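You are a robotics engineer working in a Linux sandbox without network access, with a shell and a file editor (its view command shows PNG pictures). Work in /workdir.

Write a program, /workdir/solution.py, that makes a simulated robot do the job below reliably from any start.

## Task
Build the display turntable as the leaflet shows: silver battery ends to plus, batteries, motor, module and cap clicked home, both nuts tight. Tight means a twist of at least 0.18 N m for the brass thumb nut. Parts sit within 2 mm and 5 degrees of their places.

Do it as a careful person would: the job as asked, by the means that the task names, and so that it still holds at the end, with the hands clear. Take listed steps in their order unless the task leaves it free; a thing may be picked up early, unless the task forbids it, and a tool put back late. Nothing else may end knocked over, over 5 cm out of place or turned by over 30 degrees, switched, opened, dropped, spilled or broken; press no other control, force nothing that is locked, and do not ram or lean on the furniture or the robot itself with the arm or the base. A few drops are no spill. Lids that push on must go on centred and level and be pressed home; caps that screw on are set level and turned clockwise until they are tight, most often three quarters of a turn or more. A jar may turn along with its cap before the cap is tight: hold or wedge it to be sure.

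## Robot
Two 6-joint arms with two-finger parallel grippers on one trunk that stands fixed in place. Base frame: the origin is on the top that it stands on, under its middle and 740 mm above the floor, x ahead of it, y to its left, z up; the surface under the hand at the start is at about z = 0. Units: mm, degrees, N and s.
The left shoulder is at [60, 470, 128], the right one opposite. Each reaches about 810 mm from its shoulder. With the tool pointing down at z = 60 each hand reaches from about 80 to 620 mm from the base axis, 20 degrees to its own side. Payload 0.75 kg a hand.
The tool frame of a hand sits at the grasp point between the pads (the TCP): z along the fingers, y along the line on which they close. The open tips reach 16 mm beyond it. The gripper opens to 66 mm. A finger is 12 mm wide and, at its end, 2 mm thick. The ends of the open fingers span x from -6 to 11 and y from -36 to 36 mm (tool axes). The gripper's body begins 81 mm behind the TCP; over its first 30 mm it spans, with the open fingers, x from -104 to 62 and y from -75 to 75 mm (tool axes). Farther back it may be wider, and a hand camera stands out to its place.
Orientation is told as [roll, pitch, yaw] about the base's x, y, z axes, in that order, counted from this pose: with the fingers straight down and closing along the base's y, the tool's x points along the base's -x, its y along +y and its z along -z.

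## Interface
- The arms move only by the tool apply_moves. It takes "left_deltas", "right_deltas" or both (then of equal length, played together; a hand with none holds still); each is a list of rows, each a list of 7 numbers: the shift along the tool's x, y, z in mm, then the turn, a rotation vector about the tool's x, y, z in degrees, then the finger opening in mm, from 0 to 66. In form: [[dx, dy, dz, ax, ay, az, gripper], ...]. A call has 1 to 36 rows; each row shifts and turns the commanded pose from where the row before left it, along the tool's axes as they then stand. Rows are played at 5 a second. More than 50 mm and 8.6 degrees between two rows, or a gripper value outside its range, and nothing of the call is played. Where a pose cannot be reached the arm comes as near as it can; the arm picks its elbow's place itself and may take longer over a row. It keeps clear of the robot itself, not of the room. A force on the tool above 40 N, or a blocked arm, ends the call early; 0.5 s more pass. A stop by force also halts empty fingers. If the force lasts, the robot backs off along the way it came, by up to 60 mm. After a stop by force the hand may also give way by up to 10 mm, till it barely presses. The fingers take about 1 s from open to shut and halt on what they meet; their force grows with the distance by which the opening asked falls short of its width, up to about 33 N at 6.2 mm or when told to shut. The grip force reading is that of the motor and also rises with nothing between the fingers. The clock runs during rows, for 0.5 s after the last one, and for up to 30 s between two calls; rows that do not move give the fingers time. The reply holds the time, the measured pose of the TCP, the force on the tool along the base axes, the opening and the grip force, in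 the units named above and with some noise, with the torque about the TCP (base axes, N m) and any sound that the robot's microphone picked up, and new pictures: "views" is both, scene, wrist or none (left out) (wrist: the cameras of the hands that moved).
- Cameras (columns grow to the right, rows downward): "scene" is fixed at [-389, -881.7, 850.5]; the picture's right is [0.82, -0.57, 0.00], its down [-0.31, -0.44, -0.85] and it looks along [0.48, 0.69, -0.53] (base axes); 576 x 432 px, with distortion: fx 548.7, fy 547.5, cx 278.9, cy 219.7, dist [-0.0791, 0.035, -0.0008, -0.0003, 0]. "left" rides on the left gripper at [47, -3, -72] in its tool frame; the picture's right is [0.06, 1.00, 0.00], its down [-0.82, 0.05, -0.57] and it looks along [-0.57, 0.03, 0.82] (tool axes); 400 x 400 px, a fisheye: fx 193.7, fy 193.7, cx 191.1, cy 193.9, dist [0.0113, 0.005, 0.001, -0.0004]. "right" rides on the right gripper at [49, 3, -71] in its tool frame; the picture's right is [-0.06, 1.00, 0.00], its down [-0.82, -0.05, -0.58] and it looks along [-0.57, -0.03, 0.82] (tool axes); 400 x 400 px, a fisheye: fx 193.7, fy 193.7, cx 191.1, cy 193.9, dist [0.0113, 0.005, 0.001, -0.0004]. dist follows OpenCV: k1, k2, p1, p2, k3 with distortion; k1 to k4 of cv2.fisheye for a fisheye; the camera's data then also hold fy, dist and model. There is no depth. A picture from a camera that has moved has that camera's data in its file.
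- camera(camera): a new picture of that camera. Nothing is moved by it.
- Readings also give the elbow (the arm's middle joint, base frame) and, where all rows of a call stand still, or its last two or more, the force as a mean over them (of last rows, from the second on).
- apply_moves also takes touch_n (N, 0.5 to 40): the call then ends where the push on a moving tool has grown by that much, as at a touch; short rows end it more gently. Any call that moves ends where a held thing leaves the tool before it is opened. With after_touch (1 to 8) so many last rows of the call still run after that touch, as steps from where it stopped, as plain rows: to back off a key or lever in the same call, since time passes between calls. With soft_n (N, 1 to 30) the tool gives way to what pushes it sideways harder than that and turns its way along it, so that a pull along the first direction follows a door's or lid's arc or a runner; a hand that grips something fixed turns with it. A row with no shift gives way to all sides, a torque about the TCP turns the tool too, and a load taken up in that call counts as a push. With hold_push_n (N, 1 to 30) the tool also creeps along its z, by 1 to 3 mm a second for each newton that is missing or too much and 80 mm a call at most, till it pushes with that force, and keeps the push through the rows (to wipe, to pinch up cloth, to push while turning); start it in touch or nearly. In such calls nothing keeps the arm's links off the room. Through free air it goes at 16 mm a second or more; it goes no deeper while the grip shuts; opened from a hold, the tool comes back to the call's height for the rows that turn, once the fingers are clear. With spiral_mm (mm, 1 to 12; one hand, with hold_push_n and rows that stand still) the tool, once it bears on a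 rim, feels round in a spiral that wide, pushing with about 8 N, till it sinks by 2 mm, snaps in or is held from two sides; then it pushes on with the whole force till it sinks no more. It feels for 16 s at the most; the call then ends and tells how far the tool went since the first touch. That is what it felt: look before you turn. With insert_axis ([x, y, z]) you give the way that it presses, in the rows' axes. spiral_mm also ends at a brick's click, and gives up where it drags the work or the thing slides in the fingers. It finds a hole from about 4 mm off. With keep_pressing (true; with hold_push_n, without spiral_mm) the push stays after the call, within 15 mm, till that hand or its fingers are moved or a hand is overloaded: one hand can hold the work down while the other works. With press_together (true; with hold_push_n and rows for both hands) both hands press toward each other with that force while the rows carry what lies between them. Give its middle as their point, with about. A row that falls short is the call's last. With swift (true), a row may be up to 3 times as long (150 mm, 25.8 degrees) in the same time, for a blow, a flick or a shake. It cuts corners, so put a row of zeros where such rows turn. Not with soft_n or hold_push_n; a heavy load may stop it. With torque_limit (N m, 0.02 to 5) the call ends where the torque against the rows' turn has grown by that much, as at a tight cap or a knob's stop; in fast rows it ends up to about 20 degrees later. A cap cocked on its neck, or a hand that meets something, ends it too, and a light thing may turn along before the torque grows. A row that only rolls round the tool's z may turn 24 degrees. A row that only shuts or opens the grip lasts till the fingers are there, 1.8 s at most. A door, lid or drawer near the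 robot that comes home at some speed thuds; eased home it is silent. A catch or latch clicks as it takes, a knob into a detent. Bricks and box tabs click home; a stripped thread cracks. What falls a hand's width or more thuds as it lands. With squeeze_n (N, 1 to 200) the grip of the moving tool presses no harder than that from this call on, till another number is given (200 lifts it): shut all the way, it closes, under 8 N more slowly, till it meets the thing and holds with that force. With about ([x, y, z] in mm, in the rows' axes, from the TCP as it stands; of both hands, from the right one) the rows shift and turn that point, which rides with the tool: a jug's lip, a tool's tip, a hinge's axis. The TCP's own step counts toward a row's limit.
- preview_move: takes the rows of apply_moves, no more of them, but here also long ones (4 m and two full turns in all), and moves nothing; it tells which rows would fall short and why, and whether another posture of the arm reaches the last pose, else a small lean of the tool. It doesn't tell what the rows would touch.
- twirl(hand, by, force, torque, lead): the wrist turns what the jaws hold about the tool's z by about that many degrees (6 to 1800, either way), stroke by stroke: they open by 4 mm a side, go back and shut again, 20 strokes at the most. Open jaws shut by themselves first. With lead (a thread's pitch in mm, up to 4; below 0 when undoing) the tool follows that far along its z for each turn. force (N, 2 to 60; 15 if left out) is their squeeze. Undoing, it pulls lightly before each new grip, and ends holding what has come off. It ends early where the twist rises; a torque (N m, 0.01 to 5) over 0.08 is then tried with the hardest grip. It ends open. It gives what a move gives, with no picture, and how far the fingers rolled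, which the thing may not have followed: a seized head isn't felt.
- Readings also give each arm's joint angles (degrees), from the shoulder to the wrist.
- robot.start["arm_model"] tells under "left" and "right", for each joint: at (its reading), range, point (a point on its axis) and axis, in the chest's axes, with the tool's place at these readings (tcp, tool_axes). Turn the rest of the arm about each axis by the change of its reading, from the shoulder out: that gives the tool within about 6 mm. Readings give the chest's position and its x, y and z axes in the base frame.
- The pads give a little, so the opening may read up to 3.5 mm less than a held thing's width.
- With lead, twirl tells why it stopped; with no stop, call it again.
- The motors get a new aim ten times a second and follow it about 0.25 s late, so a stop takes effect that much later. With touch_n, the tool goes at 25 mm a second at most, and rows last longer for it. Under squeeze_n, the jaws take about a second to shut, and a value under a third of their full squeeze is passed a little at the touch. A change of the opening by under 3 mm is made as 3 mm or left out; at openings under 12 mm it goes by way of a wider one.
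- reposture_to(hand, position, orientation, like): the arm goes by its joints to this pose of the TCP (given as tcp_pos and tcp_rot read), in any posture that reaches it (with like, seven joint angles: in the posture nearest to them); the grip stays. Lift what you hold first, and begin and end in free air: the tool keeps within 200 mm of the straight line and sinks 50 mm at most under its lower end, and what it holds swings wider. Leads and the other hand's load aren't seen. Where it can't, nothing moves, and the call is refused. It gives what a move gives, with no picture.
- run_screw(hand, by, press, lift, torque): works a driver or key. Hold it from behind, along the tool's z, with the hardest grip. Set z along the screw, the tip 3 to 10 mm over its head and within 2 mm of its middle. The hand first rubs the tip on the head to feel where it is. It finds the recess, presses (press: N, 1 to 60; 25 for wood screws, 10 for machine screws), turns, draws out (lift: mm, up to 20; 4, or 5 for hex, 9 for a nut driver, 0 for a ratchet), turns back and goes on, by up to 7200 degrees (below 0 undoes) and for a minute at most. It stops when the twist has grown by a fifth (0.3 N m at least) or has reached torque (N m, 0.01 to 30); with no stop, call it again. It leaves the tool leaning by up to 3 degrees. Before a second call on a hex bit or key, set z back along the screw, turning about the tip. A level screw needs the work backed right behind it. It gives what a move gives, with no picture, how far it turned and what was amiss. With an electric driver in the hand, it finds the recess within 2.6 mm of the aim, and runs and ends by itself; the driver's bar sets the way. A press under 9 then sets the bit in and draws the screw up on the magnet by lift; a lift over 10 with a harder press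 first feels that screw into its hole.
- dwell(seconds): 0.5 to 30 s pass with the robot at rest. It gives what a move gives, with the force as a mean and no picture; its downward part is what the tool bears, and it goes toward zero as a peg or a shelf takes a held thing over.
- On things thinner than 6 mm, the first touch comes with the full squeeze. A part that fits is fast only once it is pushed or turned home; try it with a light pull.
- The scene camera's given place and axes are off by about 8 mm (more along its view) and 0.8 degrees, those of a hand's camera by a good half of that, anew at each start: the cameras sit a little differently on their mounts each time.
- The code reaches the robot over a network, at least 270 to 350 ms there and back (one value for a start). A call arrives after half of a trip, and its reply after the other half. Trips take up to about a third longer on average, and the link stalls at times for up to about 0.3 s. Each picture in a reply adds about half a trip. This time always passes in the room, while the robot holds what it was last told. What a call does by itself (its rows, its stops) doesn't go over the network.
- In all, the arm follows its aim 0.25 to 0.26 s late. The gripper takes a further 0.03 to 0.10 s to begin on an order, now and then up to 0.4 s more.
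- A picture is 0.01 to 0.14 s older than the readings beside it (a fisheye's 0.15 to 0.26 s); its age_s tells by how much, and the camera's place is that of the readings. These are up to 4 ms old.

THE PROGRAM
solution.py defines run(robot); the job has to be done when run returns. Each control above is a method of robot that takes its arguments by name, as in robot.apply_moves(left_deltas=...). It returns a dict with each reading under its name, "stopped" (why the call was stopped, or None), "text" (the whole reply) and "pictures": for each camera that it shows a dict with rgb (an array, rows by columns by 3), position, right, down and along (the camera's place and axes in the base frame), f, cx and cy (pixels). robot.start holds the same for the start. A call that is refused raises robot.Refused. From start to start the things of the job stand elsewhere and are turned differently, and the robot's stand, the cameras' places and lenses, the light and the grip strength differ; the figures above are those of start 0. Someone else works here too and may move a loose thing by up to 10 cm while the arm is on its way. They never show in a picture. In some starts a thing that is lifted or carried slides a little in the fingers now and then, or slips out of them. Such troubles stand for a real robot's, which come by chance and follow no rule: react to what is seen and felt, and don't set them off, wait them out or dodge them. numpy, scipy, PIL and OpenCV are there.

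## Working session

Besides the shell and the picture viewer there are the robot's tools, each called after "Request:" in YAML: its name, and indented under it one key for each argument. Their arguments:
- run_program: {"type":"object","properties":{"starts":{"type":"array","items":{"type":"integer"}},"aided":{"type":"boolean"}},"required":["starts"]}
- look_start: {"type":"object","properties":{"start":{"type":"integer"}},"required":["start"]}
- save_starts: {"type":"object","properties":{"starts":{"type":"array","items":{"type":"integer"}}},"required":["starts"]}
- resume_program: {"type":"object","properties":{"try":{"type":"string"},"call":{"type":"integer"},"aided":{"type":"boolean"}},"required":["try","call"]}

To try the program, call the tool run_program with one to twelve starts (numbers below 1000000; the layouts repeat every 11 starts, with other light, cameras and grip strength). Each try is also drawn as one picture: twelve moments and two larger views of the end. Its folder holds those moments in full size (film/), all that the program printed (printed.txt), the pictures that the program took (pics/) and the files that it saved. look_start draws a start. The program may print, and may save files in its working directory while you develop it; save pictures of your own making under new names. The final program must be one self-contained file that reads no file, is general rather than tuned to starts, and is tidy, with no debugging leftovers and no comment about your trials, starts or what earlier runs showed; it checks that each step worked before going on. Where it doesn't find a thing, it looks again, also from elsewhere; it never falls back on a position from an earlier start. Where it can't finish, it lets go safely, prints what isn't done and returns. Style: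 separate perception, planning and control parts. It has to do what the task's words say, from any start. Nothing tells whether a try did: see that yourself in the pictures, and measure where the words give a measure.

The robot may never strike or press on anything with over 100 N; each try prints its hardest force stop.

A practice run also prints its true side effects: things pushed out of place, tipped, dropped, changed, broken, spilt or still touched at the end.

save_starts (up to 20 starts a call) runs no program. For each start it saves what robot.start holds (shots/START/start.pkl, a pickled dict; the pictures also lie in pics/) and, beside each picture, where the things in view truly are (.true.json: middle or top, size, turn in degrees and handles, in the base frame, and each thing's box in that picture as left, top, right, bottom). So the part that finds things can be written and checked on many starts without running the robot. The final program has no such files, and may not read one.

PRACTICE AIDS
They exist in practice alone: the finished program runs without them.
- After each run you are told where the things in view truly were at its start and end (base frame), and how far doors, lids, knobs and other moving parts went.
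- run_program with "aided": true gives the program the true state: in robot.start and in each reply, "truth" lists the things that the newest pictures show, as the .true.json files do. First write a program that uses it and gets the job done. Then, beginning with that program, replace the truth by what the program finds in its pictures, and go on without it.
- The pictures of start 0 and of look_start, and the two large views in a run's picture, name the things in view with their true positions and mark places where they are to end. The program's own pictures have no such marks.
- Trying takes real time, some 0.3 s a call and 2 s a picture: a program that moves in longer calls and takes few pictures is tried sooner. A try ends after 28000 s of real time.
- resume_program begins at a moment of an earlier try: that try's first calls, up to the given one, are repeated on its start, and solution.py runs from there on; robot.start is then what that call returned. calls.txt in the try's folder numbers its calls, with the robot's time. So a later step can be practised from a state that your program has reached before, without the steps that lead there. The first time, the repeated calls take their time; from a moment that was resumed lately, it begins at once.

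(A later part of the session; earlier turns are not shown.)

```bash
cd /workdir; cat src/30_perception.py
```

```text
# =====================================================================================
# Perception
# =====================================================================================

# Hues as log(red / green) + i log(blue / green), counted from the mat's; with the least
# share of its full hue at which a paint is taken for itself.
GREY, WOOD = 0.09 - 0.09j, 0.29 - 0.42j
HUES = {"green": (-0.43 - 0.44j, 0.25), "teal": (-0.7 - 0.04j, 0.22), "blue": (-0.29 + 0.44j, 0.3),
        "red": (1.0 - 0.18j, 0.3), "yellow": (0.3 - 1.1j, 0.55)}


def camera_pose(shot):
    axes = np.array([shot["right"], shot["down"], shot["along"]], float).T
    return pose(Rotation.from_matrix(axes).as_matrix(), shot["position"])


class Picture:
    """A picture of a hand's fisheye camera, with where the hand was."""

    def __init__(self, shot, joints, opening, calibration):
        self.rgb = np.asarray(shot["rgb"])
        self.focal = np.array([shot["f"], shot.get("fy", shot["f"])])
        self.middle = np.array([shot["cx"], shot["cy"]])
        self.bend = np.r_[np.asarray(shot["dist"], float)[3::-1], 1.0]
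        self.joints, self.fingers, self._slopes = joints, Fingers(opening), {}
        self.calibration = calibration
        self.locate(calibration)

    def locate(self, calibration):
        self.hand = calibration.hand(self.joints)
        self.camera = self.hand @ calibration.mount
        self.eye = self.camera[:3, 3]

    def pixels(self, points):
        """Pixels of points that are given in the camera's frame."""
        radius = np.hypot(points[..., 0], points[..., 1])
        angle = np.arctan2(radius, points[..., 2])
        scale = angle * np.polyval(self.bend, angle ** 2) / np.maximum(radius, 1e-9)
        return self.middle + self.focal * points[..., :2] * scale[..., None]

    def project(self, points):
        return self.pixels(carry(inverse(self.camera), points))

    def rays(self, pixels):
        flat = (np.asarray(pixels, float) - self.middle) / self.focal
        bent = angle = np.linalg.norm(flat, axis=-1, keepdims=True)
        for _ in range(5):
            angle = bent / np.polyval(self.bend, angle ** 2)
        rays = np.concatenate([unit(flat) * np.sin(angle), np.cos(angle)], -1)
        return rays @ self.camera[:3, :3].T

    def at_height(self, pixels, height):
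        rays = self.rays(pixels)
        return self.eye + rays * (height - self.eye[2]) / np.minimum(rays[..., 2:], -1e-3)

    def in_frame(self, pixels):
        size = np.array(self.rgb.shape[1::-1])
        inside = ((pixels > 3) & (pixels < size - 4)).all(-1) & (pixels[..., 1] < 0.85 * size[1])
        return inside & (np.linalg.norm(pixels - self.middle, axis=-1) < 200)

    @cached_property
    def clear(self):
        """One where the picture shows the scene, and not the fingers or the lens's rim."""
        grid = np.stack(np.meshgrid(np.arange(1, 400, 4), np.arange(1, 400, 4)), -1) + 0.5
        far = self.eye + 500 * self.rays(grid.reshape(-1, 2))
        back = inverse(self.hand)
        hidden = self.fingers.hides(carry(back, self.eye), carry(back, far), 4.0)
        clear = self.in_frame(grid) & ~hidden.reshape(grid.shape[:2])
        return cv2.resize(np.uint8(clear), self.rgb.shape[1::-1], interpolation=cv2.INTER_NEAREST)

    def plan(self, centre, size, height, scale):
        """A grid on a level plane, with rows along x, and its pixels."""
        axes = [centre[k] + (np.arange(int(size[k] / scale)) + 0.5) * scale - size[k] / 2
                for k in range(2)]
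        points = np.stack([*np.meshgrid(*axes, indexing="ij"),
                           np.full((len(axes[0]), len(axes[1])), float(height))], -1)
        return points, np.float32(self.project(points))

    def paint(self, name, pixels):
        """How much these pixels, given in rows, look like a paint: from 0 to 1."""
        rgb = cv2.remap(self.rgb, np.float32(pixels), None, cv2.INTER_LINEAR).astype(np.float32)
        tone = np.log(rgb + 4) - np.float32(self.calibration.mat_tone)
        hue = (tone[..., 0] - tone[..., 1]) + 1j * (tone[..., 2] - tone[..., 1])
        if name in HUES:
            full, least = HUES[name]
            share = (hue - GREY) / (full - GREY) * (1 + 0.5 * ramp(np.median(rgb, -1), 215, 245))
            return ramp(share.real, least, least + 0.15) * ramp(abs(np.angle(share)), 0.52, 0.32)
        share = hue / WOOD
        grey = ramp(share.real, 0.07, 0.18) * ramp(share.real, 0.8, 0.5) * ramp(abs(share.imag), 0.3, 0.18)
        if name == "black":
            return grey * ramp(tone.mean(-1), 0.0, -0.3) * ramp(share.imag, -0.03, 0.05)
        return np.maximum(grey * ramp(tone.mean(-1), -1.0, -0.65), ramp(rgb.min(-1), 215, 240))

    def shows(self, pixels):
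        return cv2.remap(self.clear, np.float32(pixels), None, cv2.INTER_NEAREST) > 0

    def slopes(self, blur):
        """Gradients of the linear light, and the gain that turns them into grey levels."""
        if blur not in self._slopes:
            light = cv2.GaussianBlur((self.rgb.astype(np.float32) / 255) ** 2.2, (0, 0), blur)
            level = cv2.GaussianBlur(light, (0, 0), 1.0).mean(2) + 0.005
            self._slopes[blur] = (cv2.Scharr(light, -1, 1, 0) / 32, cv2.Scharr(light, -1, 0, 1) / 32,
                                  255 / 2.2 * level ** (1 / 2.2 - 1) * np.hypot(1, blur - 0.5))
        return self._slopes[blur]

    def edges_near(self, pixels, normals, reach, blur):
        """For each pixel, how far along its normal an edge lies, and how sure that is."""
        steps = np.arange(-int(5 * max(reach, 1)), int(5 * max(reach, 1)) + 1) * 0.5
        line = np.float32(pixels[:, None] + steps[:, None] * normals[:, None])
        dx, dy, gain = (cv2.remap(layer, line, None, cv2.INTER_CUBIC) for layer in self.slopes(blur))
        nx, ny = np.float32(normals[:, None, :1]), np.float32(normals[:, None, 1:])
        across = np.linalg.norm(dx * nx + dy * ny, axis=2)
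        along = np.linalg.norm(dy * nx - dx * ny, axis=2)
        before, here, after = across[:, :-2], across[:, 1:-1], across[:, 2:]
        peak = (here > before) & (here >= after)
        place = steps[1:-1] + peak * 0.25 * (before - after) / np.minimum(
            before - 2 * here + after, -1e-9)
        strength = np.maximum(((across - 1.5 * along) * gain)[:, 1:-1] - 2, 0)
        weight = peak * strength / (strength + 6) * np.exp(-0.5 * (place / reach) ** 2)
        total = weight.sum(1)
        return (weight * place).sum(1) / (total + 1e-9), total / (total + 0.2)


@dataclass
class Fit:
    """A shape's pose as found in pictures."""
    pose: np.ndarray
    score: float
    information: np.ndarray
    points: int


def visible_contour(shape, frame, picture, hiders):
    """The edge points of a shape at that pose which the picture can show."""
    contour = shape.contour(carry(inverse(frame), picture.eye))
    points = carry(frame, contour[0])
    seen = picture.in_frame(picture.project(points))
    if not isinstance(shape, Fingers):
        for hider, place in [(picture.fingers, picture.hand), *hiders]:
            back = inverse(place)
            seen[seen] = ~hider.hides(carry(back, picture.eye), carry(back, points[seen]), 1.2)
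    return [column[seen] for column in contour]


def edge_equations(contour, frame, picture, reach, grain=0.0):
    """Offsets of the picture's edges from the contour, their weights and their Jacobian.

    Its columns are the pose's six-vector, and a swelling of the outline by light and shade.
    """
    points, tangents, outward = contour[:3]
    to_camera = inverse(picture.camera) @ frame
    local = carry(to_camera, points)
    pixels = picture.pixels(local)
    slopes = np.stack([picture.pixels(local + 0.1 * axis) - pixels
                       for axis in to_camera[:3, :3].T], -1) * 10
    along = unit(np.einsum("nij,nj->ni", slopes, tangents))
    normals = np.c_[-along[:, 1], along[:, 0]]
    blur = max(0.5, round(2 * grain * picture.focal[0] / length(local.mean(0))) / 2)
    offsets, weights = picture.edges_near(pixels, normals, reach, blur)
    pull = np.einsum("ni,nij->nj", normals, slopes)
    swell = np.linalg.norm(pull, axis=1) * np.sign((pull * outward).sum(1))
    return offsets, weights, np.c_[pull, np.cross(points, pull) * RAD, swell]


def fit_shape(shape, guess, pictures, spread, reaches=(3, 2, 1.4, 1, 0.8), hiders=(), start=None,
              pivot=None):
    """Moves a shape from a guess onto the edges in the pictures.

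    `spread` is how far the guess may be off, along and about its own axes or those of a pivot.
    """
    frame = guess if start is None else start
    offset = np.eye(4) if pivot is None else inverse(pivot) @ guess
    to_pivot = np.kron(np.eye(2), offset[:3, :3])
    to_pivot[:3, 3:] = np.cross(offset[:3, 3], offset[:3, :3].T).T * RAD
    prior = to_pivot.T / np.square(spread, dtype=float) @ to_pivot
    information, found = np.zeros((6, 6)), np.zeros(0)
    for reach in reaches:
        contours = [(visible_contour(shape, frame, p, hiders), p) for p in pictures]
        contours = [(contour, p) for contour, p in contours if len(contour[0]) > 5]
        if not contours:
            return Fit(frame, 0.0, np.zeros((6, 6)), 0)
        for _ in range(2):
            offsets, found, jacobian = map(np.concatenate, zip(
                *(edge_equations(contour, frame, p, reach, shape.grain) for contour, p in contours)))
            weighted = jacobian.T * found / max(reach, 1) ** 2
            normal = weighted @ jacobian
            weighted = weighted[:6] - np.outer(normal[6, :6], weighted[6]) / (normal[6, 6] + shape.swell ** -2)
            information = weighted @ jacobian[:, :6]
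            back = np.kron(np.eye(2), frame[:3, :3].T @ guess[:3, :3])
            step = np.linalg.solve(information + back @ prior @ back.T,
                                   weighted @ offsets - back @ prior @ gap(guess, frame))
            frame = frame @ nudge(step)
    return Fit(frame, float(found.mean()), information, len(found))


def chassis_guesses(picture):
    """Rough poses of the chassis: a dark deck in a pale surround, with a teal socket."""
    scale = 2.5
    points, pixels = picture.plan((350, 20), (560, 760), DECK, scale)
    rgb, clear = cv2.remap(picture.rgb, pixels, None, cv2.INTER_LINEAR), picture.shows(pixels)
    if clear.sum() < 2000:
        return []
    tone = np.log(rgb.astype(np.float32) + 8)
    bright = tone.mean(2)
    dark = np.clip((np.percentile(bright[clear], 70) - 0.22 - bright) / 0.15, -1, 1) * clear
    teal = tone[..., 1] - tone[..., 0]
    teal = cv2.GaussianBlur(np.clip((teal - cv2.medianBlur(np.uint8(np.clip(
        teal * 100 + 128, 0, 255)), 15) / np.float32(100) + 1.28) / 0.15, 0, 1) * clear, (0, 0), 3)
    grid = np.stack(np.meshgrid(*[(np.arange(121) - 60) * scale] * 2, indexing="ij"), -1)
    guesses = []
    for yaw in range(0, 360, 8):
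        local = grid @ turn(Z * yaw)[:2, :2]
        beyond = (abs(local) - (75, 95)).max(-1)
        deck = np.float32((beyond < 0) & (beyond > -35)) - ((beyond > 0) & (beyond < 25))
        socket = np.float32((abs(local - (53, 19.5)) < (12, 18)).all(-1))
        score = (cv2.filter2D(np.float32(dark), -1, deck / abs(deck).sum())
                 + 2 * cv2.filter2D(np.float32(teal), -1, socket / socket.sum()))
        best = np.unravel_index(score.argmax(), score.shape)
        guesses.append((score[best], shift(*points[best][:2], 0) @ spin(yaw)))
    return [guess for _, guess in sorted(guesses, key=lambda item: -item[0])[:4]]


def search_chassis(picture, guesses):
    """The best fit of the chassis from rough guesses, or None."""
    fits = []
    for guess in guesses:
        for step in ((0, 0), (8, 0), (-8, 0), (0, 8), (0, -8)):
            fits.append(fit_shape(CHASSIS, guess @ shift(*step, 0), [picture], (30, 30, 10, 4, 4, 8),
                                  (7, 5, 4, 3, 2, 1.4, 1, 0.8)))
            if fits[-1].score > 0.62 and fits[-1].points > 250:
                return fits[-1]
    best = max(fits, key=lambda fit: fit.score * (fit.points > 250), default=None)
    return best if best and best.score > 0.5 and best.points > 250 else None


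def commonest_tone(tones):
    hues = tones - tones.mean(1, keepdims=True)
    usual = np.median(hues, 0)
    for spread in (0.1, 0.05, 0.03, 0.03):
        weights = np.exp(-0.5 * np.square((hues - usual) / spread).sum(1)) + 1e-12
        usual = weights @ hues / weights.sum()
    return weights @ tones / weights.sum()


class Calibration:
    """What an arm's readings are off by, learnt from pictures of the chassis and the fingers.

    The unknowns are the six joints' zeros, the camera's seat, and the chassis's x, y and yaw.
    """

    SPREAD = np.array([0.01, 1.0, 1.0, 3, 3, 3, 4, 4, 4, 0.4, 0.4, 0.4, 1e3, 1e3, 1e2])

    def __init__(self, chain, mount):
        self.chain, self.given_mount = chain, mount
        self.chassis_views, self.finger_views, self.mat_samples = [], [], []
        self.mat_tone = None
        self.adopt(np.zeros(15))

    def adopt(self, values):
        self.values = values
        self.zeros = values[:6]
        self.mount = self.given_mount @ nudge(values[6:12])
        self.chassis = shift(values[12], values[13], 0) @ spin(values[14])

    def hand(self, joints):
        return self.chain.forward(joints + self.zeros)

    @staticmethod
    def _whitener(fit, noise):
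        """Weights for a fit's six-vector, given noise that the picture knows nothing of."""
        cover = np.linalg.inv(fit.information + 1e-6 * np.eye(6)) + np.diag(np.square(noise))
        return np.linalg.cholesky(np.linalg.inv(cover)).T

    def add_chassis(self, picture, fit):
        if not self.chassis_views:
            self.adopt(np.r_[self.values[:12], fit.pose[:2, 3], heading(fit.pose[:3, 0])])
        self.chassis_views.append((picture.joints, inverse(picture.camera) @ fit.pose,
                                   self._whitener(fit, [0.2] * 3 + [0.06] * 3)))
        grid = itertools.product(np.linspace(-140, 140, 29), np.linspace(-300, 300, 61), [BOARD_TOP])
        around = [point for point in grid if abs(point[0]) > 90 or abs(point[1]) > 110]
        pixels = np.float32(picture.project(carry(fit.pose, around))[None])
        colours = cv2.remap(picture.rgb, pixels, None, cv2.INTER_LINEAR)[picture.shows(pixels)]
        self.mat_samples.append(np.log(colours + 4.0))
        self.mat_tone = commonest_tone(np.vstack(self.mat_samples))

    def add_fingers(self, picture, fit):
        self.finger_views.append((inverse(picture.camera) @ fit.pose,
                                  self._whitener(fit, [0.3] * 3 + [0.3] * 3)))

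    def solve(self):
        def residuals(values):
            self.adopt(values)
            parts = [values / self.SPREAD]
            for joints, seen, weights in self.chassis_views:
                parts.append(weights @ gap(self.hand(joints) @ self.mount @ seen, self.chassis))
            for seen, weights in self.finger_views:
                parts.append(weights @ gap(self.mount @ seen, np.eye(4)))
            return np.concatenate(parts)

        values = self.values
        for round_ in range(4):
            errors = residuals(values)
            slopes = np.stack([residuals(values + 1e-3 * way) - errors
                               for way in np.eye(len(values))], 1) / 1e-3
            weights = np.ones(len(errors))
            for _ in range(4 if round_ else 1):
                step = -np.linalg.solve(slopes.T * weights @ slopes, slopes.T * weights @ errors)
                weights[len(values):] = 1 / (1 + ((errors + slopes @ step)[len(values):] / 3) ** 2)
            values = values + step
        self.adopt(values)


def find_fingers(picture):
    """Where the fingers truly are before the camera, or None."""
    starts = [picture.hand @ shift(x, y, 0) for x in (0, 4, -4) for y in (0, 4, -4)]
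    fits = [fit_shape(picture.fingers, picture.hand, [picture], (5, 5, 5, 0.5, 0.5, 0.5),
                      (6, 4, 3, 2, 1.4, 1), start=start) for start in starts]
    best = max(fits, key=lambda fit: fit.score)
    return best if best.score > 0.5 else None
```

```bash
cd /workdir
cat dev/m_noise.py; cat dev/t52.py; cat dev/aims.py; cat dev/rec.py; ls runs
```

```text
from rec import Rec
import pickle
def run(robot):
    robot=Rec(robot); a=Arm(robot,'left'); out=[]
    def note(tag):
        out.append(dict(tag=tag,q=a.joints.copy(),aim=a.aim.copy(),F=a.force,T=a.torque,t=a.reply['time_s'],tcp=np.array(a.reply['left_tcp_pos']),coarse=np.array(a.reply['left_joint angles'])[JOINTS],text=a.reply['text'] if len(out)<3 else ''))
    def rows(R,tag,**o):
        a.take(robot.apply_moves(left_deltas=[list(map(float,r))+[66.0] for r in R],views='none',**o))
        f=a.chain.forward(a.aim)
        ab=shift(*o.get('about',(0,0,0)))
        for r in R: f=f@ab@nudge(np.array(r,float))@inverse(ab)
        a.aim=a.chain.inverse(f,a.aim); note(tag)
    home=a.chain.inverse(pose(POINTING_DOWN,(330,130,200)))
    O=[0]*6
    def reset(): a.reposture(home+np.array([0,-3,-3,0,6,0])); a.reposture(home); note('reset')
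    def via(aims,tag,still=2):
        f=a.chain.forward(a.aim); R=[]
        for q in aims:
            g=a.chain.forward(q); R.append(gap(f,g)); f=g
        rows(R+[O]*still,tag)
    E=np.eye(6)
    reset()
    for i in range(30): via([a.aim+0.06*E[4]],'j4')
    reset()
    for i in range(20): via([a.aim+0.1*E[5]],'j5')
    reset()
    for i in range(20): q=a.aim+0.06*E[4]; via([q+1.5*E[5],q],'j4+k5')
    reset()
    for i in range(20): q=a.aim+0.06*E[3]; via([q+1.5*E[5],q],'j3+k5')
    reset()
    for i in range(24): q=a.chain.inverse(moved(a.chain.forward(a.aim),-0.7*Z),a.aim); via([q+1.5*E[5],q],'z+k5')
    reset()
    for i in range(24): q=a.chain.inverse(moved(a.chain.forward(a.aim),-0.7*Z),a.aim); via([q],'z')
    reset()
    for i in range(16): q=a.chain.inverse(moved(a.chain.forward(a.aim),-3*Z),a.aim); via([q],'z3')
    pickle.dump(out,open('noise.pkl','wb'))
import pickle,sys,numpy as np
O=pickle.load(open(f'/workdir/runs/{sys.argv[1]}/noise.pkl','rb'))
f=lambda v:' '.join(f'{x:5.2f}' for x in v)
n=0
for p,e in zip(O,O[1:]):
    n=n+1 if p['tag']==e['tag'] else 0
    if n<int(sys.argv[2]): print(f"{e['tag']:8s}",'dt %.1f'%(e['t']-p['t']),'dq',f((e['q']-p['q'])[:5]),'| lead',f((e['aim']-e['q'])),'| dp',' '.join(f'{x:4.1f}' for x in e['tcp']-p['tcp']),'| F',' '.join(f'{x:4.1f}' for x in e['F']))
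print(O[0]['text'])
from dbg import *
import sys,os
def aims(run):
    """per call: n, side, aim joints, joints, force, rows, known"""
    d=glob.glob(f'/workdir/runs/{run}*')[0]; cache=d+'/aims.pkl'
    if os.path.exists(cache): return pickle.load(open(cache,'rb'))
    out=[]; cmd={}; arms=None
    with open(d+'/log.pkl','rb') as f:
        while True:
            try: e=pickle.load(f)
            except Exception: break
            r=e['reply']
            if e['n']==0: arms={s:Arm(Fake(r),s) for s in('left','right')}; continue
            A=e['args']
            if e['name']=='reposture_to':
                s=A['hand']; cmd[s]=pose(Rotation.from_euler('xyz',A['orientation'],degrees=True).as_matrix()@POINTING_DOWN,A['position']); rows=[]
            elif e['name']=='apply_moves':
                s='left' if 'left_deltas' in A else 'right'; rows=A[s+'_deltas']
                if cmd.get(s) is not None:
                    for row in rows: cmd[s]=cmd[s]@nudge(np.r_[np.round(row[:3],1),np.round(row[3:6],2)])
            else: continue
            a=arms[s]; a._read(r)
            if r['stopped'] or 'short' in r['text']: cmd[s]=None
            q=a.chain.inverse(cmd[s],a.joints) if cmd.get(s) is not None else None
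            out.append(dict(n=e['n'],side=s,aim=q,q=a.joints.copy(),F=a.force,T=a.torque,rows=len(rows),t=r['time_s'],tcp=np.array(r[s+'_tcp_pos']),w=a.width))
    pickle.dump(out,open(cache,'wb')); return out
if __name__=='__main__':
    L=aims(sys.argv[1]); last={}
    for e in L:
        p=last.get(e['side']); last[e['side']]=e
        if int(sys.argv[2])<=e['n']<=int(sys.argv[3]) and e['aim'] is not None and p['aim'] is not None:
            f=lambda v:' '.join(f'{x:5.2f}' for x in v)
            print(e['n'],e['rows'],'dA',f((e['aim']-p['aim'])[:5]),'| dq',f((e['q']-p['q'])[:5]),'| lead',f((e['aim']-e['q'])[:5]),'| z %.1f Fz %.1f'%(e['tcp'][2],e['F'][2]))
    print(e['q'])
import pickle, time
class Rec:
    """Logs every call and reply of a try."""
    def __init__(s, robot):
        s._r=robot; s.start=robot.start; s.Refused=robot.Refused
        s._f=open('log.pkl','wb'); s.n=0; s.t0=time.time(); s._put('start',{},robot.start)
    def _put(s,name,k,r):
        pickle.dump(dict(name=name,args=k,reply=r,n=s.n,wall=time.time()-s.t0),s._f); s._f.flush()
    def __getattr__(s,name):
        def call(**k):
            s.n+=1
            r=getattr(s._r,name)(**k); s._put(name,k,r); return r
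        return call
    def note(s,tag,**k): s._put('note:'+tag,k,None)
def read(run):
    import glob
    p=glob.glob(f'/workdir/runs/{run}*/log.pkl')[0]
    out=[]
    with open(p,'rb') as f:
        while True:
            try: out.append(pickle.load(f))
            except (EOFError,pickle.UnpicklingError): return out
002_start1
003_start0
004_start0
005_start0
006_start3
007_start0
008_start3
009_start0
010_start12
010_start13
010_start14
010_start15
010_start16
010_start17
010_start18
010_start19
010_start20
010_start21
011_start15
012_start15
013_start15
014_start15
015_start15
016_start17
017_start17
018_start17
019_start17
020_start17
021_start12
021_start15
022_start12
022_start15
023_start12
023_start15
024_start17
025_start17
026_start17
027_start17
028_start17
029_start14
029_start17
030_start11
030_start12
030_start13
030_start17
031_start11
032_start11
032_start12
032_start13
032_start14
032_start15
032_start17
033_start14
033_start17
034_start17
```

```bash
cd /workdir/dev; python3 t52.py 034_start17 24 | grep -v "^j[345]" | head -90
```

```text
reset    dt 2.4 dq  0.02 -0.33 -0.51 -0.02 -1.22 | lead  0.06 -0.34 -0.04 -0.14 -0.24  0.16 | dp  3.5 -4.5  5.0 | F  0.7 -1.2  2.6
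reset    dt 2.4 dq  0.03 -0.48 -0.38  0.05  0.28 | lead  0.01 -0.34 -0.07 -0.15 -0.22 -0.38 | dp -0.4 -0.1  5.6 | F  0.9 -1.6  2.9
reset    dt 2.3 dq  0.03 -0.44 -0.41 -0.01 -1.07 | lead  0.06 -0.36 -0.02 -0.00 -0.26 -0.04 | dp  2.8 -3.8  5.3 | F  0.7 -1.1  2.6
reset    dt 2.4 dq -0.02 -0.27 -0.67 -1.09  0.22 | lead  0.04 -0.33 -0.04 -0.28 -0.24 -0.16 | dp  3.9  1.4  5.5 | F  0.3 -0.4  2.8
z+k5     dt 1.6 dq  0.04  0.30  0.39 -0.46 -0.42 | lead -0.00 -0.63 -0.29  0.18  0.05 -0.30 | dp  1.3  0.5 -4.3 | F  1.2 -1.2  2.5
z+k5     dt 1.6 dq  0.00 -0.01  0.13  0.14 -0.14 | lead -0.00 -0.62 -0.29  0.04  0.05 -0.40 | dp -0.4 -0.3 -0.6 | F  1.9 -3.0  2.8
z+k5     dt 1.7 dq  0.01  0.04  0.05  0.08 -0.03 | lead -0.01 -0.66 -0.22 -0.04 -0.05 -0.31 | dp -0.3 -0.2 -0.6 | F  0.7 -1.0  1.0
z+k5     dt 1.6 dq  0.01 -0.02  0.24 -0.01 -0.36 | lead -0.02 -0.63 -0.32 -0.03  0.18 -0.62 | dp  0.2 -0.3 -1.1 | F  2.2 -3.0  2.6
z+k5     dt 1.8 dq  0.00 -0.04  0.19  0.14 -0.17 | lead -0.03 -0.59 -0.38 -0.16  0.21 -0.42 | dp -0.5 -0.2 -0.7 | F  2.4 -3.7  2.6
z+k5     dt 1.6 dq -0.03  0.05 -0.04 -0.11  0.28 | lead  0.01 -0.65 -0.22 -0.06 -0.20 -0.39 | dp  0.0  1.0 -0.2 | F  0.0  0.1  0.6
z+k5     dt 1.7 dq  0.03 -0.02  0.10 -0.05 -0.50 | lead -0.03 -0.62 -0.19 -0.01  0.17 -0.42 | dp  0.8 -1.1 -0.4 | F  1.3 -2.0  2.7
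z+k5     dt 1.6 dq -0.01  0.08 -0.11 -0.03  0.39 | lead -0.01 -0.70  0.05  0.02 -0.35 -0.41 | dp -0.4  0.8  0.0 | F -1.6  1.8  0.6
z+k5     dt 1.6 dq  0.01 -0.02  0.14  0.18 -0.36 | lead -0.02 -0.68  0.04 -0.16 -0.13 -0.31 | dp -0.1 -1.0 -0.6 | F  1.0 -1.7  2.6
z+k5     dt 1.7 dq -0.02  0.03  0.43 -0.11 -0.17 | lead -0.00 -0.71 -0.26 -0.05 -0.09 -0.20 | dp -0.2  1.1 -2.5 | F  0.4 -0.6  1.1
z+k5     dt 1.6 dq -0.02 -0.02  0.07  0.05 -0.27 | lead  0.02 -0.68 -0.20 -0.10  0.04 -0.37 | dp  0.4 -0.5 -0.2 | F  0.7 -1.6  1.4
z+k5     dt 1.7 dq  0.01  0.02  0.13  0.09  0.05 | lead  0.01 -0.69 -0.21 -0.19 -0.15 -0.17 | dp -0.7  0.3 -0.8 | F  0.2 -0.5  0.9
z+k5     dt 1.7 dq -0.02  0.02 -0.01  0.05 -0.23 | lead  0.03 -0.70 -0.07 -0.24 -0.05 -0.45 | dp  0.5 -0.7 -0.1 | F  2.1 -2.8  2.6
z+k5     dt 1.7 dq  0.02 -0.06  0.14 -0.22 -0.13 | lead  0.01 -0.64 -0.08 -0.02 -0.05 -0.18 | dp  0.4  0.5 -0.3 | F  0.2 -0.5  1.4
z+k5     dt 1.6 dq  0.01 -0.05  0.48  0.10 -0.23 | lead  0.00 -0.58 -0.44 -0.12  0.04 -0.19 | dp -1.0  0.6 -2.1 | F  0.2 -0.8  1.0
z+k5     dt 1.7 dq -0.01  0.02  0.02 -0.00 -0.03 | lead  0.01 -0.59 -0.33 -0.12 -0.06 -0.18 | dp  0.1  0.0 -0.2 | F  1.5 -2.0  1.6
z+k5     dt 1.7 dq  0.04  0.06 -0.01 -0.03 -0.33 | lead -0.03 -0.64 -0.20 -0.08  0.14 -0.22 | dp  0.6 -1.1 -0.4 | F  2.2 -3.2  2.9
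z+k5     dt 1.6 dq -0.05  0.06  0.02  0.02  0.07 | lead  0.02 -0.69 -0.09 -0.10 -0.06 -0.17 | dp  0.1  0.4 -0.5 | F  0.6 -0.8  1.3
z+k5     dt 1.6 dq  0.01 -0.03  0.22  0.16 -0.06 | lead  0.01 -0.65 -0.19 -0.26 -0.13 -0.27 | dp -0.9  0.1 -0.9 | F -1.9  1.5 -0.0
z+k5     dt 1.7 dq -0.02 -0.02  0.26 -0.38 -0.41 | lead  0.03 -0.62 -0.32  0.12  0.15 -0.28 | dp  1.4  0.6 -1.2 | F  1.2 -1.7  2.1
z+k5     dt 1.6 dq -0.01  0.00  0.05  0.14 -0.07 | lead  0.04 -0.62 -0.25 -0.02  0.09 -0.16 | dp -0.3 -0.3 -0.3 | F  2.0 -3.0  2.6
z+k5     dt 1.7 dq  0.02  0.03 -0.02  0.08  0.05 | lead  0.02 -0.64 -0.11 -0.10 -0.09 -0.27 | dp -0.4 -0.2 -0.1 | F  1.2 -1.9  1.8
z+k5     dt 1.6 dq -0.01 -0.00  0.29 -0.06 -0.21 | lead  0.03 -0.63 -0.28 -0.04 -0.01 -0.36 | dp  0.0  0.5 -1.5 | F  0.6 -0.3  1.5
z+k5     dt 1.7 dq  0.00 -0.01  0.23  0.12 -0.37 | lead  0.03 -0.61 -0.38 -0.16  0.23 -0.36 | dp -0.1 -0.6 -1.1 | F  1.1 -1.9  2.0
reset    dt 2.4 dq -0.01 -0.46 -3.33 -0.04  3.51 | lead  0.03 -0.27 -0.08 -0.13 -0.13 -0.26 | dp  0.0  0.3 20.9 | F  0.4 -0.9  2.4
z        dt 1.4 dq  0.00  0.11  0.13  0.00 -0.24 | lead  0.03 -0.38 -0.08 -0.13 -0.02 -0.26 | dp  0.3 -0.4 -1.5 | F  0.1 -0.5  2.5
z        dt 1.5 dq  0.01  0.04  0.32  0.02 -0.22 | lead  0.03 -0.42 -0.27 -0.15  0.07 -0.27 | dp -0.3  0.2 -2.0 | F  1.4 -1.8  3.1
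z        dt 1.4 dq -0.01 -0.04  0.25 -0.00 -0.21 | lead  0.03 -0.38 -0.39 -0.15  0.15 -0.26 | dp -0.1  0.2 -1.0 | F  1.6 -1.7  2.8
z        dt 1.5 dq  0.00  0.08  0.02  0.00 -0.10 | lead  0.03 -0.45 -0.28 -0.15  0.11 -0.27 | dp  0.2 -0.3 -0.7 | F  1.4 -1.8  2.8
z        dt 1.5 dq -0.03 -0.01  0.15 -0.00 -0.14 | lead  0.05 -0.44 -0.31 -0.15  0.12 -0.24 | dp  0.1  0.2 -0.7 | F  1.5 -1.5  3.1
z        dt 1.5 dq  0.02 -0.05  0.28  0.00 -0.23 | lead  0.03 -0.39 -0.45 -0.15  0.22 -0.26 | dp -0.3  0.1 -1.1 | F  1.6 -1.9  3.0
z        dt 1.4 dq  0.03  0.03  0.01 -0.06  0.03 | lead  0.00 -0.41 -0.34 -0.08  0.05 -0.29 | dp -0.1  0.1 -0.3 | F  1.0 -2.0  2.8
z        dt 1.5 dq -0.03  0.01  0.12  0.06 -0.21 | lead  0.03 -0.42 -0.33 -0.15  0.13 -0.26 | dp  0.2 -0.2 -0.7 | F  1.3 -1.8  2.9
z        dt 1.4 dq -0.01 -0.03  0.28 -0.00 -0.24 | lead  0.04 -0.38 -0.48 -0.15  0.24 -0.25 | dp -0.1  0.2 -1.2 | F  1.8 -2.0  3.3
z        dt 1.5 dq  0.03  0.03 -0.00 -0.06  0.05 | lead  0.01 -0.40 -0.35 -0.08  0.06 -0.28 | dp -0.1  0.1 -0.2 | F  0.1 -0.7  2.0
z        dt 1.4 dq -0.01  0.08 -0.04  0.06 -0.12 | lead  0.02 -0.48 -0.18 -0.15  0.04 -0.27 | dp  0.3 -0.6 -0.4 | F  1.1 -1.6  2.9
z        dt 1.5 dq -0.02 -0.03  0.10 -0.00 -0.07 | lead  0.04 -0.45 -0.16 -0.15 -0.02 -0.26 | dp  0.0  0.2 -0.3 | F  1.0 -1.8  2.6
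z        dt 1.6 dq  0.02  0.00  0.33 -0.06 -0.25 | lead  0.01 -0.44 -0.35 -0.08  0.10 -0.28 | dp -0.2  0.3 -1.7 | F  1.7 -2.2  2.9
z        dt 1.4 dq  0.00  0.00  0.05  0.00 -0.06 | lead  0.01 -0.44 -0.28 -0.08  0.02 -0.28 | dp  0.0  0.0 -0.3 | F  0.4 -1.0  2.1
z        dt 1.4 dq -0.04  0.06  0.15  0.06 -0.28 | lead  0.06 -0.49 -0.30 -0.15  0.17 -0.23 | dp  0.4 -0.3 -1.2 | F  1.2 -2.2  2.8
z        dt 1.4 dq  0.00 -0.02  0.09  0.00 -0.07 | lead  0.05 -0.46 -0.27 -0.15  0.11 -0.24 | dp -0.1  0.1 -0.3 | F  1.5 -1.8  2.9
z        dt 1.4 dq  0.05 -0.05  0.45 -0.06 -0.33 | lead  0.01 -0.41 -0.60 -0.08  0.30 -0.29 | dp -0.5  0.4 -2.0 | F  1.8 -2.9  2.8
z        dt 1.5 dq -0.01  0.05 -0.01 -0.00 -0.04 | lead  0.02 -0.45 -0.46 -0.08  0.21 -0.27 | dp  0.2 -0.1 -0.3 | F  0.9 -1.8  2.3
z        dt 1.4 dq -0.01  0.05 -0.04  0.06 -0.09 | lead  0.03 -0.49 -0.30 -0.15  0.17 -0.26 | dp  0.2 -0.5 -0.2 | F  1.1 -1.6  2.7
z        dt 1.5 dq  0.00 -0.02  0.09  0.00 -0.07 | lead  0.03 -0.46 -0.27 -0.15  0.11 -0.26 | dp -0.1  0.1 -0.3 | F  0.9 -1.6  3.0
z        dt 1.5 dq  0.02  0.06  0.02 -0.08 -0.15 | lead  0.01 -0.51 -0.17 -0.07  0.13 -0.29 | dp  0.4 -0.3 -0.6 | F  1.1 -1.6  3.0
z        dt 1.5 dq  0.00  0.00  0.05  0.00 -0.06 | lead  0.01 -0.51 -0.10 -0.07  0.05 -0.29 | dp  0.0  0.0 -0.3 | F  0.9 -1.1  2.8
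z        dt 1.4 dq -0.04 -0.00  0.24  0.02 -0.09 | lead  0.04 -0.50 -0.22 -0.08  0.01 -0.25 | dp -0.2  0.6 -1.2 | F  1.6 -2.0  2.9
z        dt 1.5 dq -0.01  0.03  0.05  0.06 -0.16 | lead  0.05 -0.52 -0.15 -0.15  0.04 -0.24 | dp  0.1 -0.4 -0.5 | F  1.2 -2.2  2.5
reset    dt 2.4 dq -0.02 -0.46 -2.87 -0.02  3.19 | lead  0.07 -0.18 -0.31 -0.13  0.01 -0.23 | dp -0.4  0.8 18.5 | F  1.0 -0.3  2.6
z3       dt 1.5 dq  0.03  0.06  0.88 -0.06 -0.85 | lead  0.03 -0.23 -0.63 -0.07  0.29 -0.26 | dp -0.1  0.1 -5.0 | F  1.3 -1.9  3.0
z3       dt 1.4 dq -0.03  0.06  0.29  0.06 -0.43 | lead  0.06 -0.27 -0.37 -0.13  0.16 -0.23 | dp  0.3 -0.4 -2.0 | F  0.8 -1.5  3.0
z3       dt 1.5 dq -0.01  0.11  0.39  0.00 -0.50 | lead  0.07 -0.36 -0.22 -0.13  0.10 -0.23 | dp  0.3 -0.3 -2.9 | F  1.2 -1.1  3.1
z3       dt 1.5 dq  0.01  0.06  0.50  0.02 -0.42 | lead  0.06 -0.40 -0.19 -0.15 -0.04 -0.23 | dp -0.3  0.2 -3.1 | F  0.6 -1.0  2.5
z3       dt 1.4 dq  0.01  0.01  0.54 -0.02 -0.69 | lead  0.05 -0.38 -0.20 -0.13  0.09 -0.24 | dp  0.2 -0.3 -2.9 | F  1.0 -1.0  2.9
z3       dt 1.6 dq  0.04  0.03  0.48 -0.06 -0.43 | lead  0.01 -0.37 -0.16 -0.07 -0.04 -0.29 | dp -0.3  0.2 -2.7 | F  0.7 -1.3  3.0
z3       dt 1.5 dq -0.05 -0.00  0.64  0.06 -0.71 | lead  0.05 -0.32 -0.28 -0.13  0.12 -0.24 | dp  0.1  0.1 -3.3 | F  0.9 -1.5  3.0
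z3       dt 1.4 dq  0.02  0.09  0.48  0.00 -0.57 | lead  0.04 -0.36 -0.26 -0.13  0.14 -0.25 | dp  0.0 -0.2 -3.2 | F  0.9 -1.0  2.5
z3       dt 1.4 dq  0.01 -0.03  0.72 -0.06 -0.61 | lead  0.02 -0.27 -0.49 -0.07  0.20 -0.27 | dp -0.4  0.7 -3.5 | F  1.2 -1.3  2.7
z3       dt 1.5 dq -0.03  0.08  0.20  0.06 -0.37 | lead  0.05 -0.30 -0.20 -0.13  0.02 -0.23 | dp  0.3 -0.4 -1.7 | F  0.7 -1.4  2.8
z3       dt 1.5 dq  0.00  0.02  0.26 -0.02 -0.42 | lead  0.05 -0.25  0.02 -0.11 -0.11 -0.24 | dp  0.3 -0.3 -1.5 | F  0.5 -0.9  3.2
z3       dt 1.4 dq -0.00 -0.01  0.79  0.02 -0.64 | lead  0.05 -0.17 -0.30 -0.13 -0.02 -0.23 | dp -0.7  0.8 -4.0 | F  0.8 -1.7  2.9
z3       dt 1.5 dq  0.03  0.11  0.34 -0.08 -0.51 | lead  0.02 -0.20 -0.17 -0.05 -0.05 -0.27 | dp  0.3 -0.3 -2.6 | F  0.8 -0.9  3.0
z3       dt 1.4 dq -0.03  0.10  0.51  0.06 -0.69 | lead  0.05 -0.22 -0.22 -0.11  0.10 -0.23 | dp  0.2 -0.2 -3.4 | F  0.2 -1.1  2.8
z3       dt 1.5 dq -0.00  0.03  0.64  0.02 -0.53 | lead  0.06 -0.15 -0.41 -0.13  0.08 -0.22 | dp -0.6  0.7 -3.5 | F  0.6 -0.9  2.7
z3       dt 1.4 dq  0.03  0.16  0.31 -0.08 -0.53 | lead  0.03 -0.22 -0.28 -0.05  0.08 -0.26 | dp  0.4 -0.4 -2.8 | F  0.5 -0.7  2.8
time_s: 3.2
left_tcp_pos: [327.2, 128.7, 196.6]
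left_tcp_rot: [0.4, 0.3, -0.1]
left_force: [0.5, -1.0, 3.2]
left_torque: [-0.03, 0.08, 0.07]
left_gripper_width: 66.0
left_grasp_force: 0.0
left_joint angles: [51.9, 15.1, 0.0, 76.0, 0.0, 89.4, 51.8]
left_elbow: [144.0, 363.1, 402.1]
right_tcp_pos: [311.4, -279.9, 333.1]
right_tcp_rot: [-0.6, 0.8, 0.1]
right_force: [0.9, 1.4, 1.7]
right_torque: [-0.11, 0.03, -0.04]
right_gripper_width: 66.0
right_grasp_force: 0.1
right_joint angles: [37.1, -4.4, 0.0, 74.7, 0.1, 110.8, 36.9]
right_elbow: [88.9, -448.0, 432.0]
chest position: [-0.1, -0.1, 127.9]
chest axes: [[1.0, 0.0, 0.0], [0.0, 1.0, 0.0], [0.0, 0.0, 1.0]]
```

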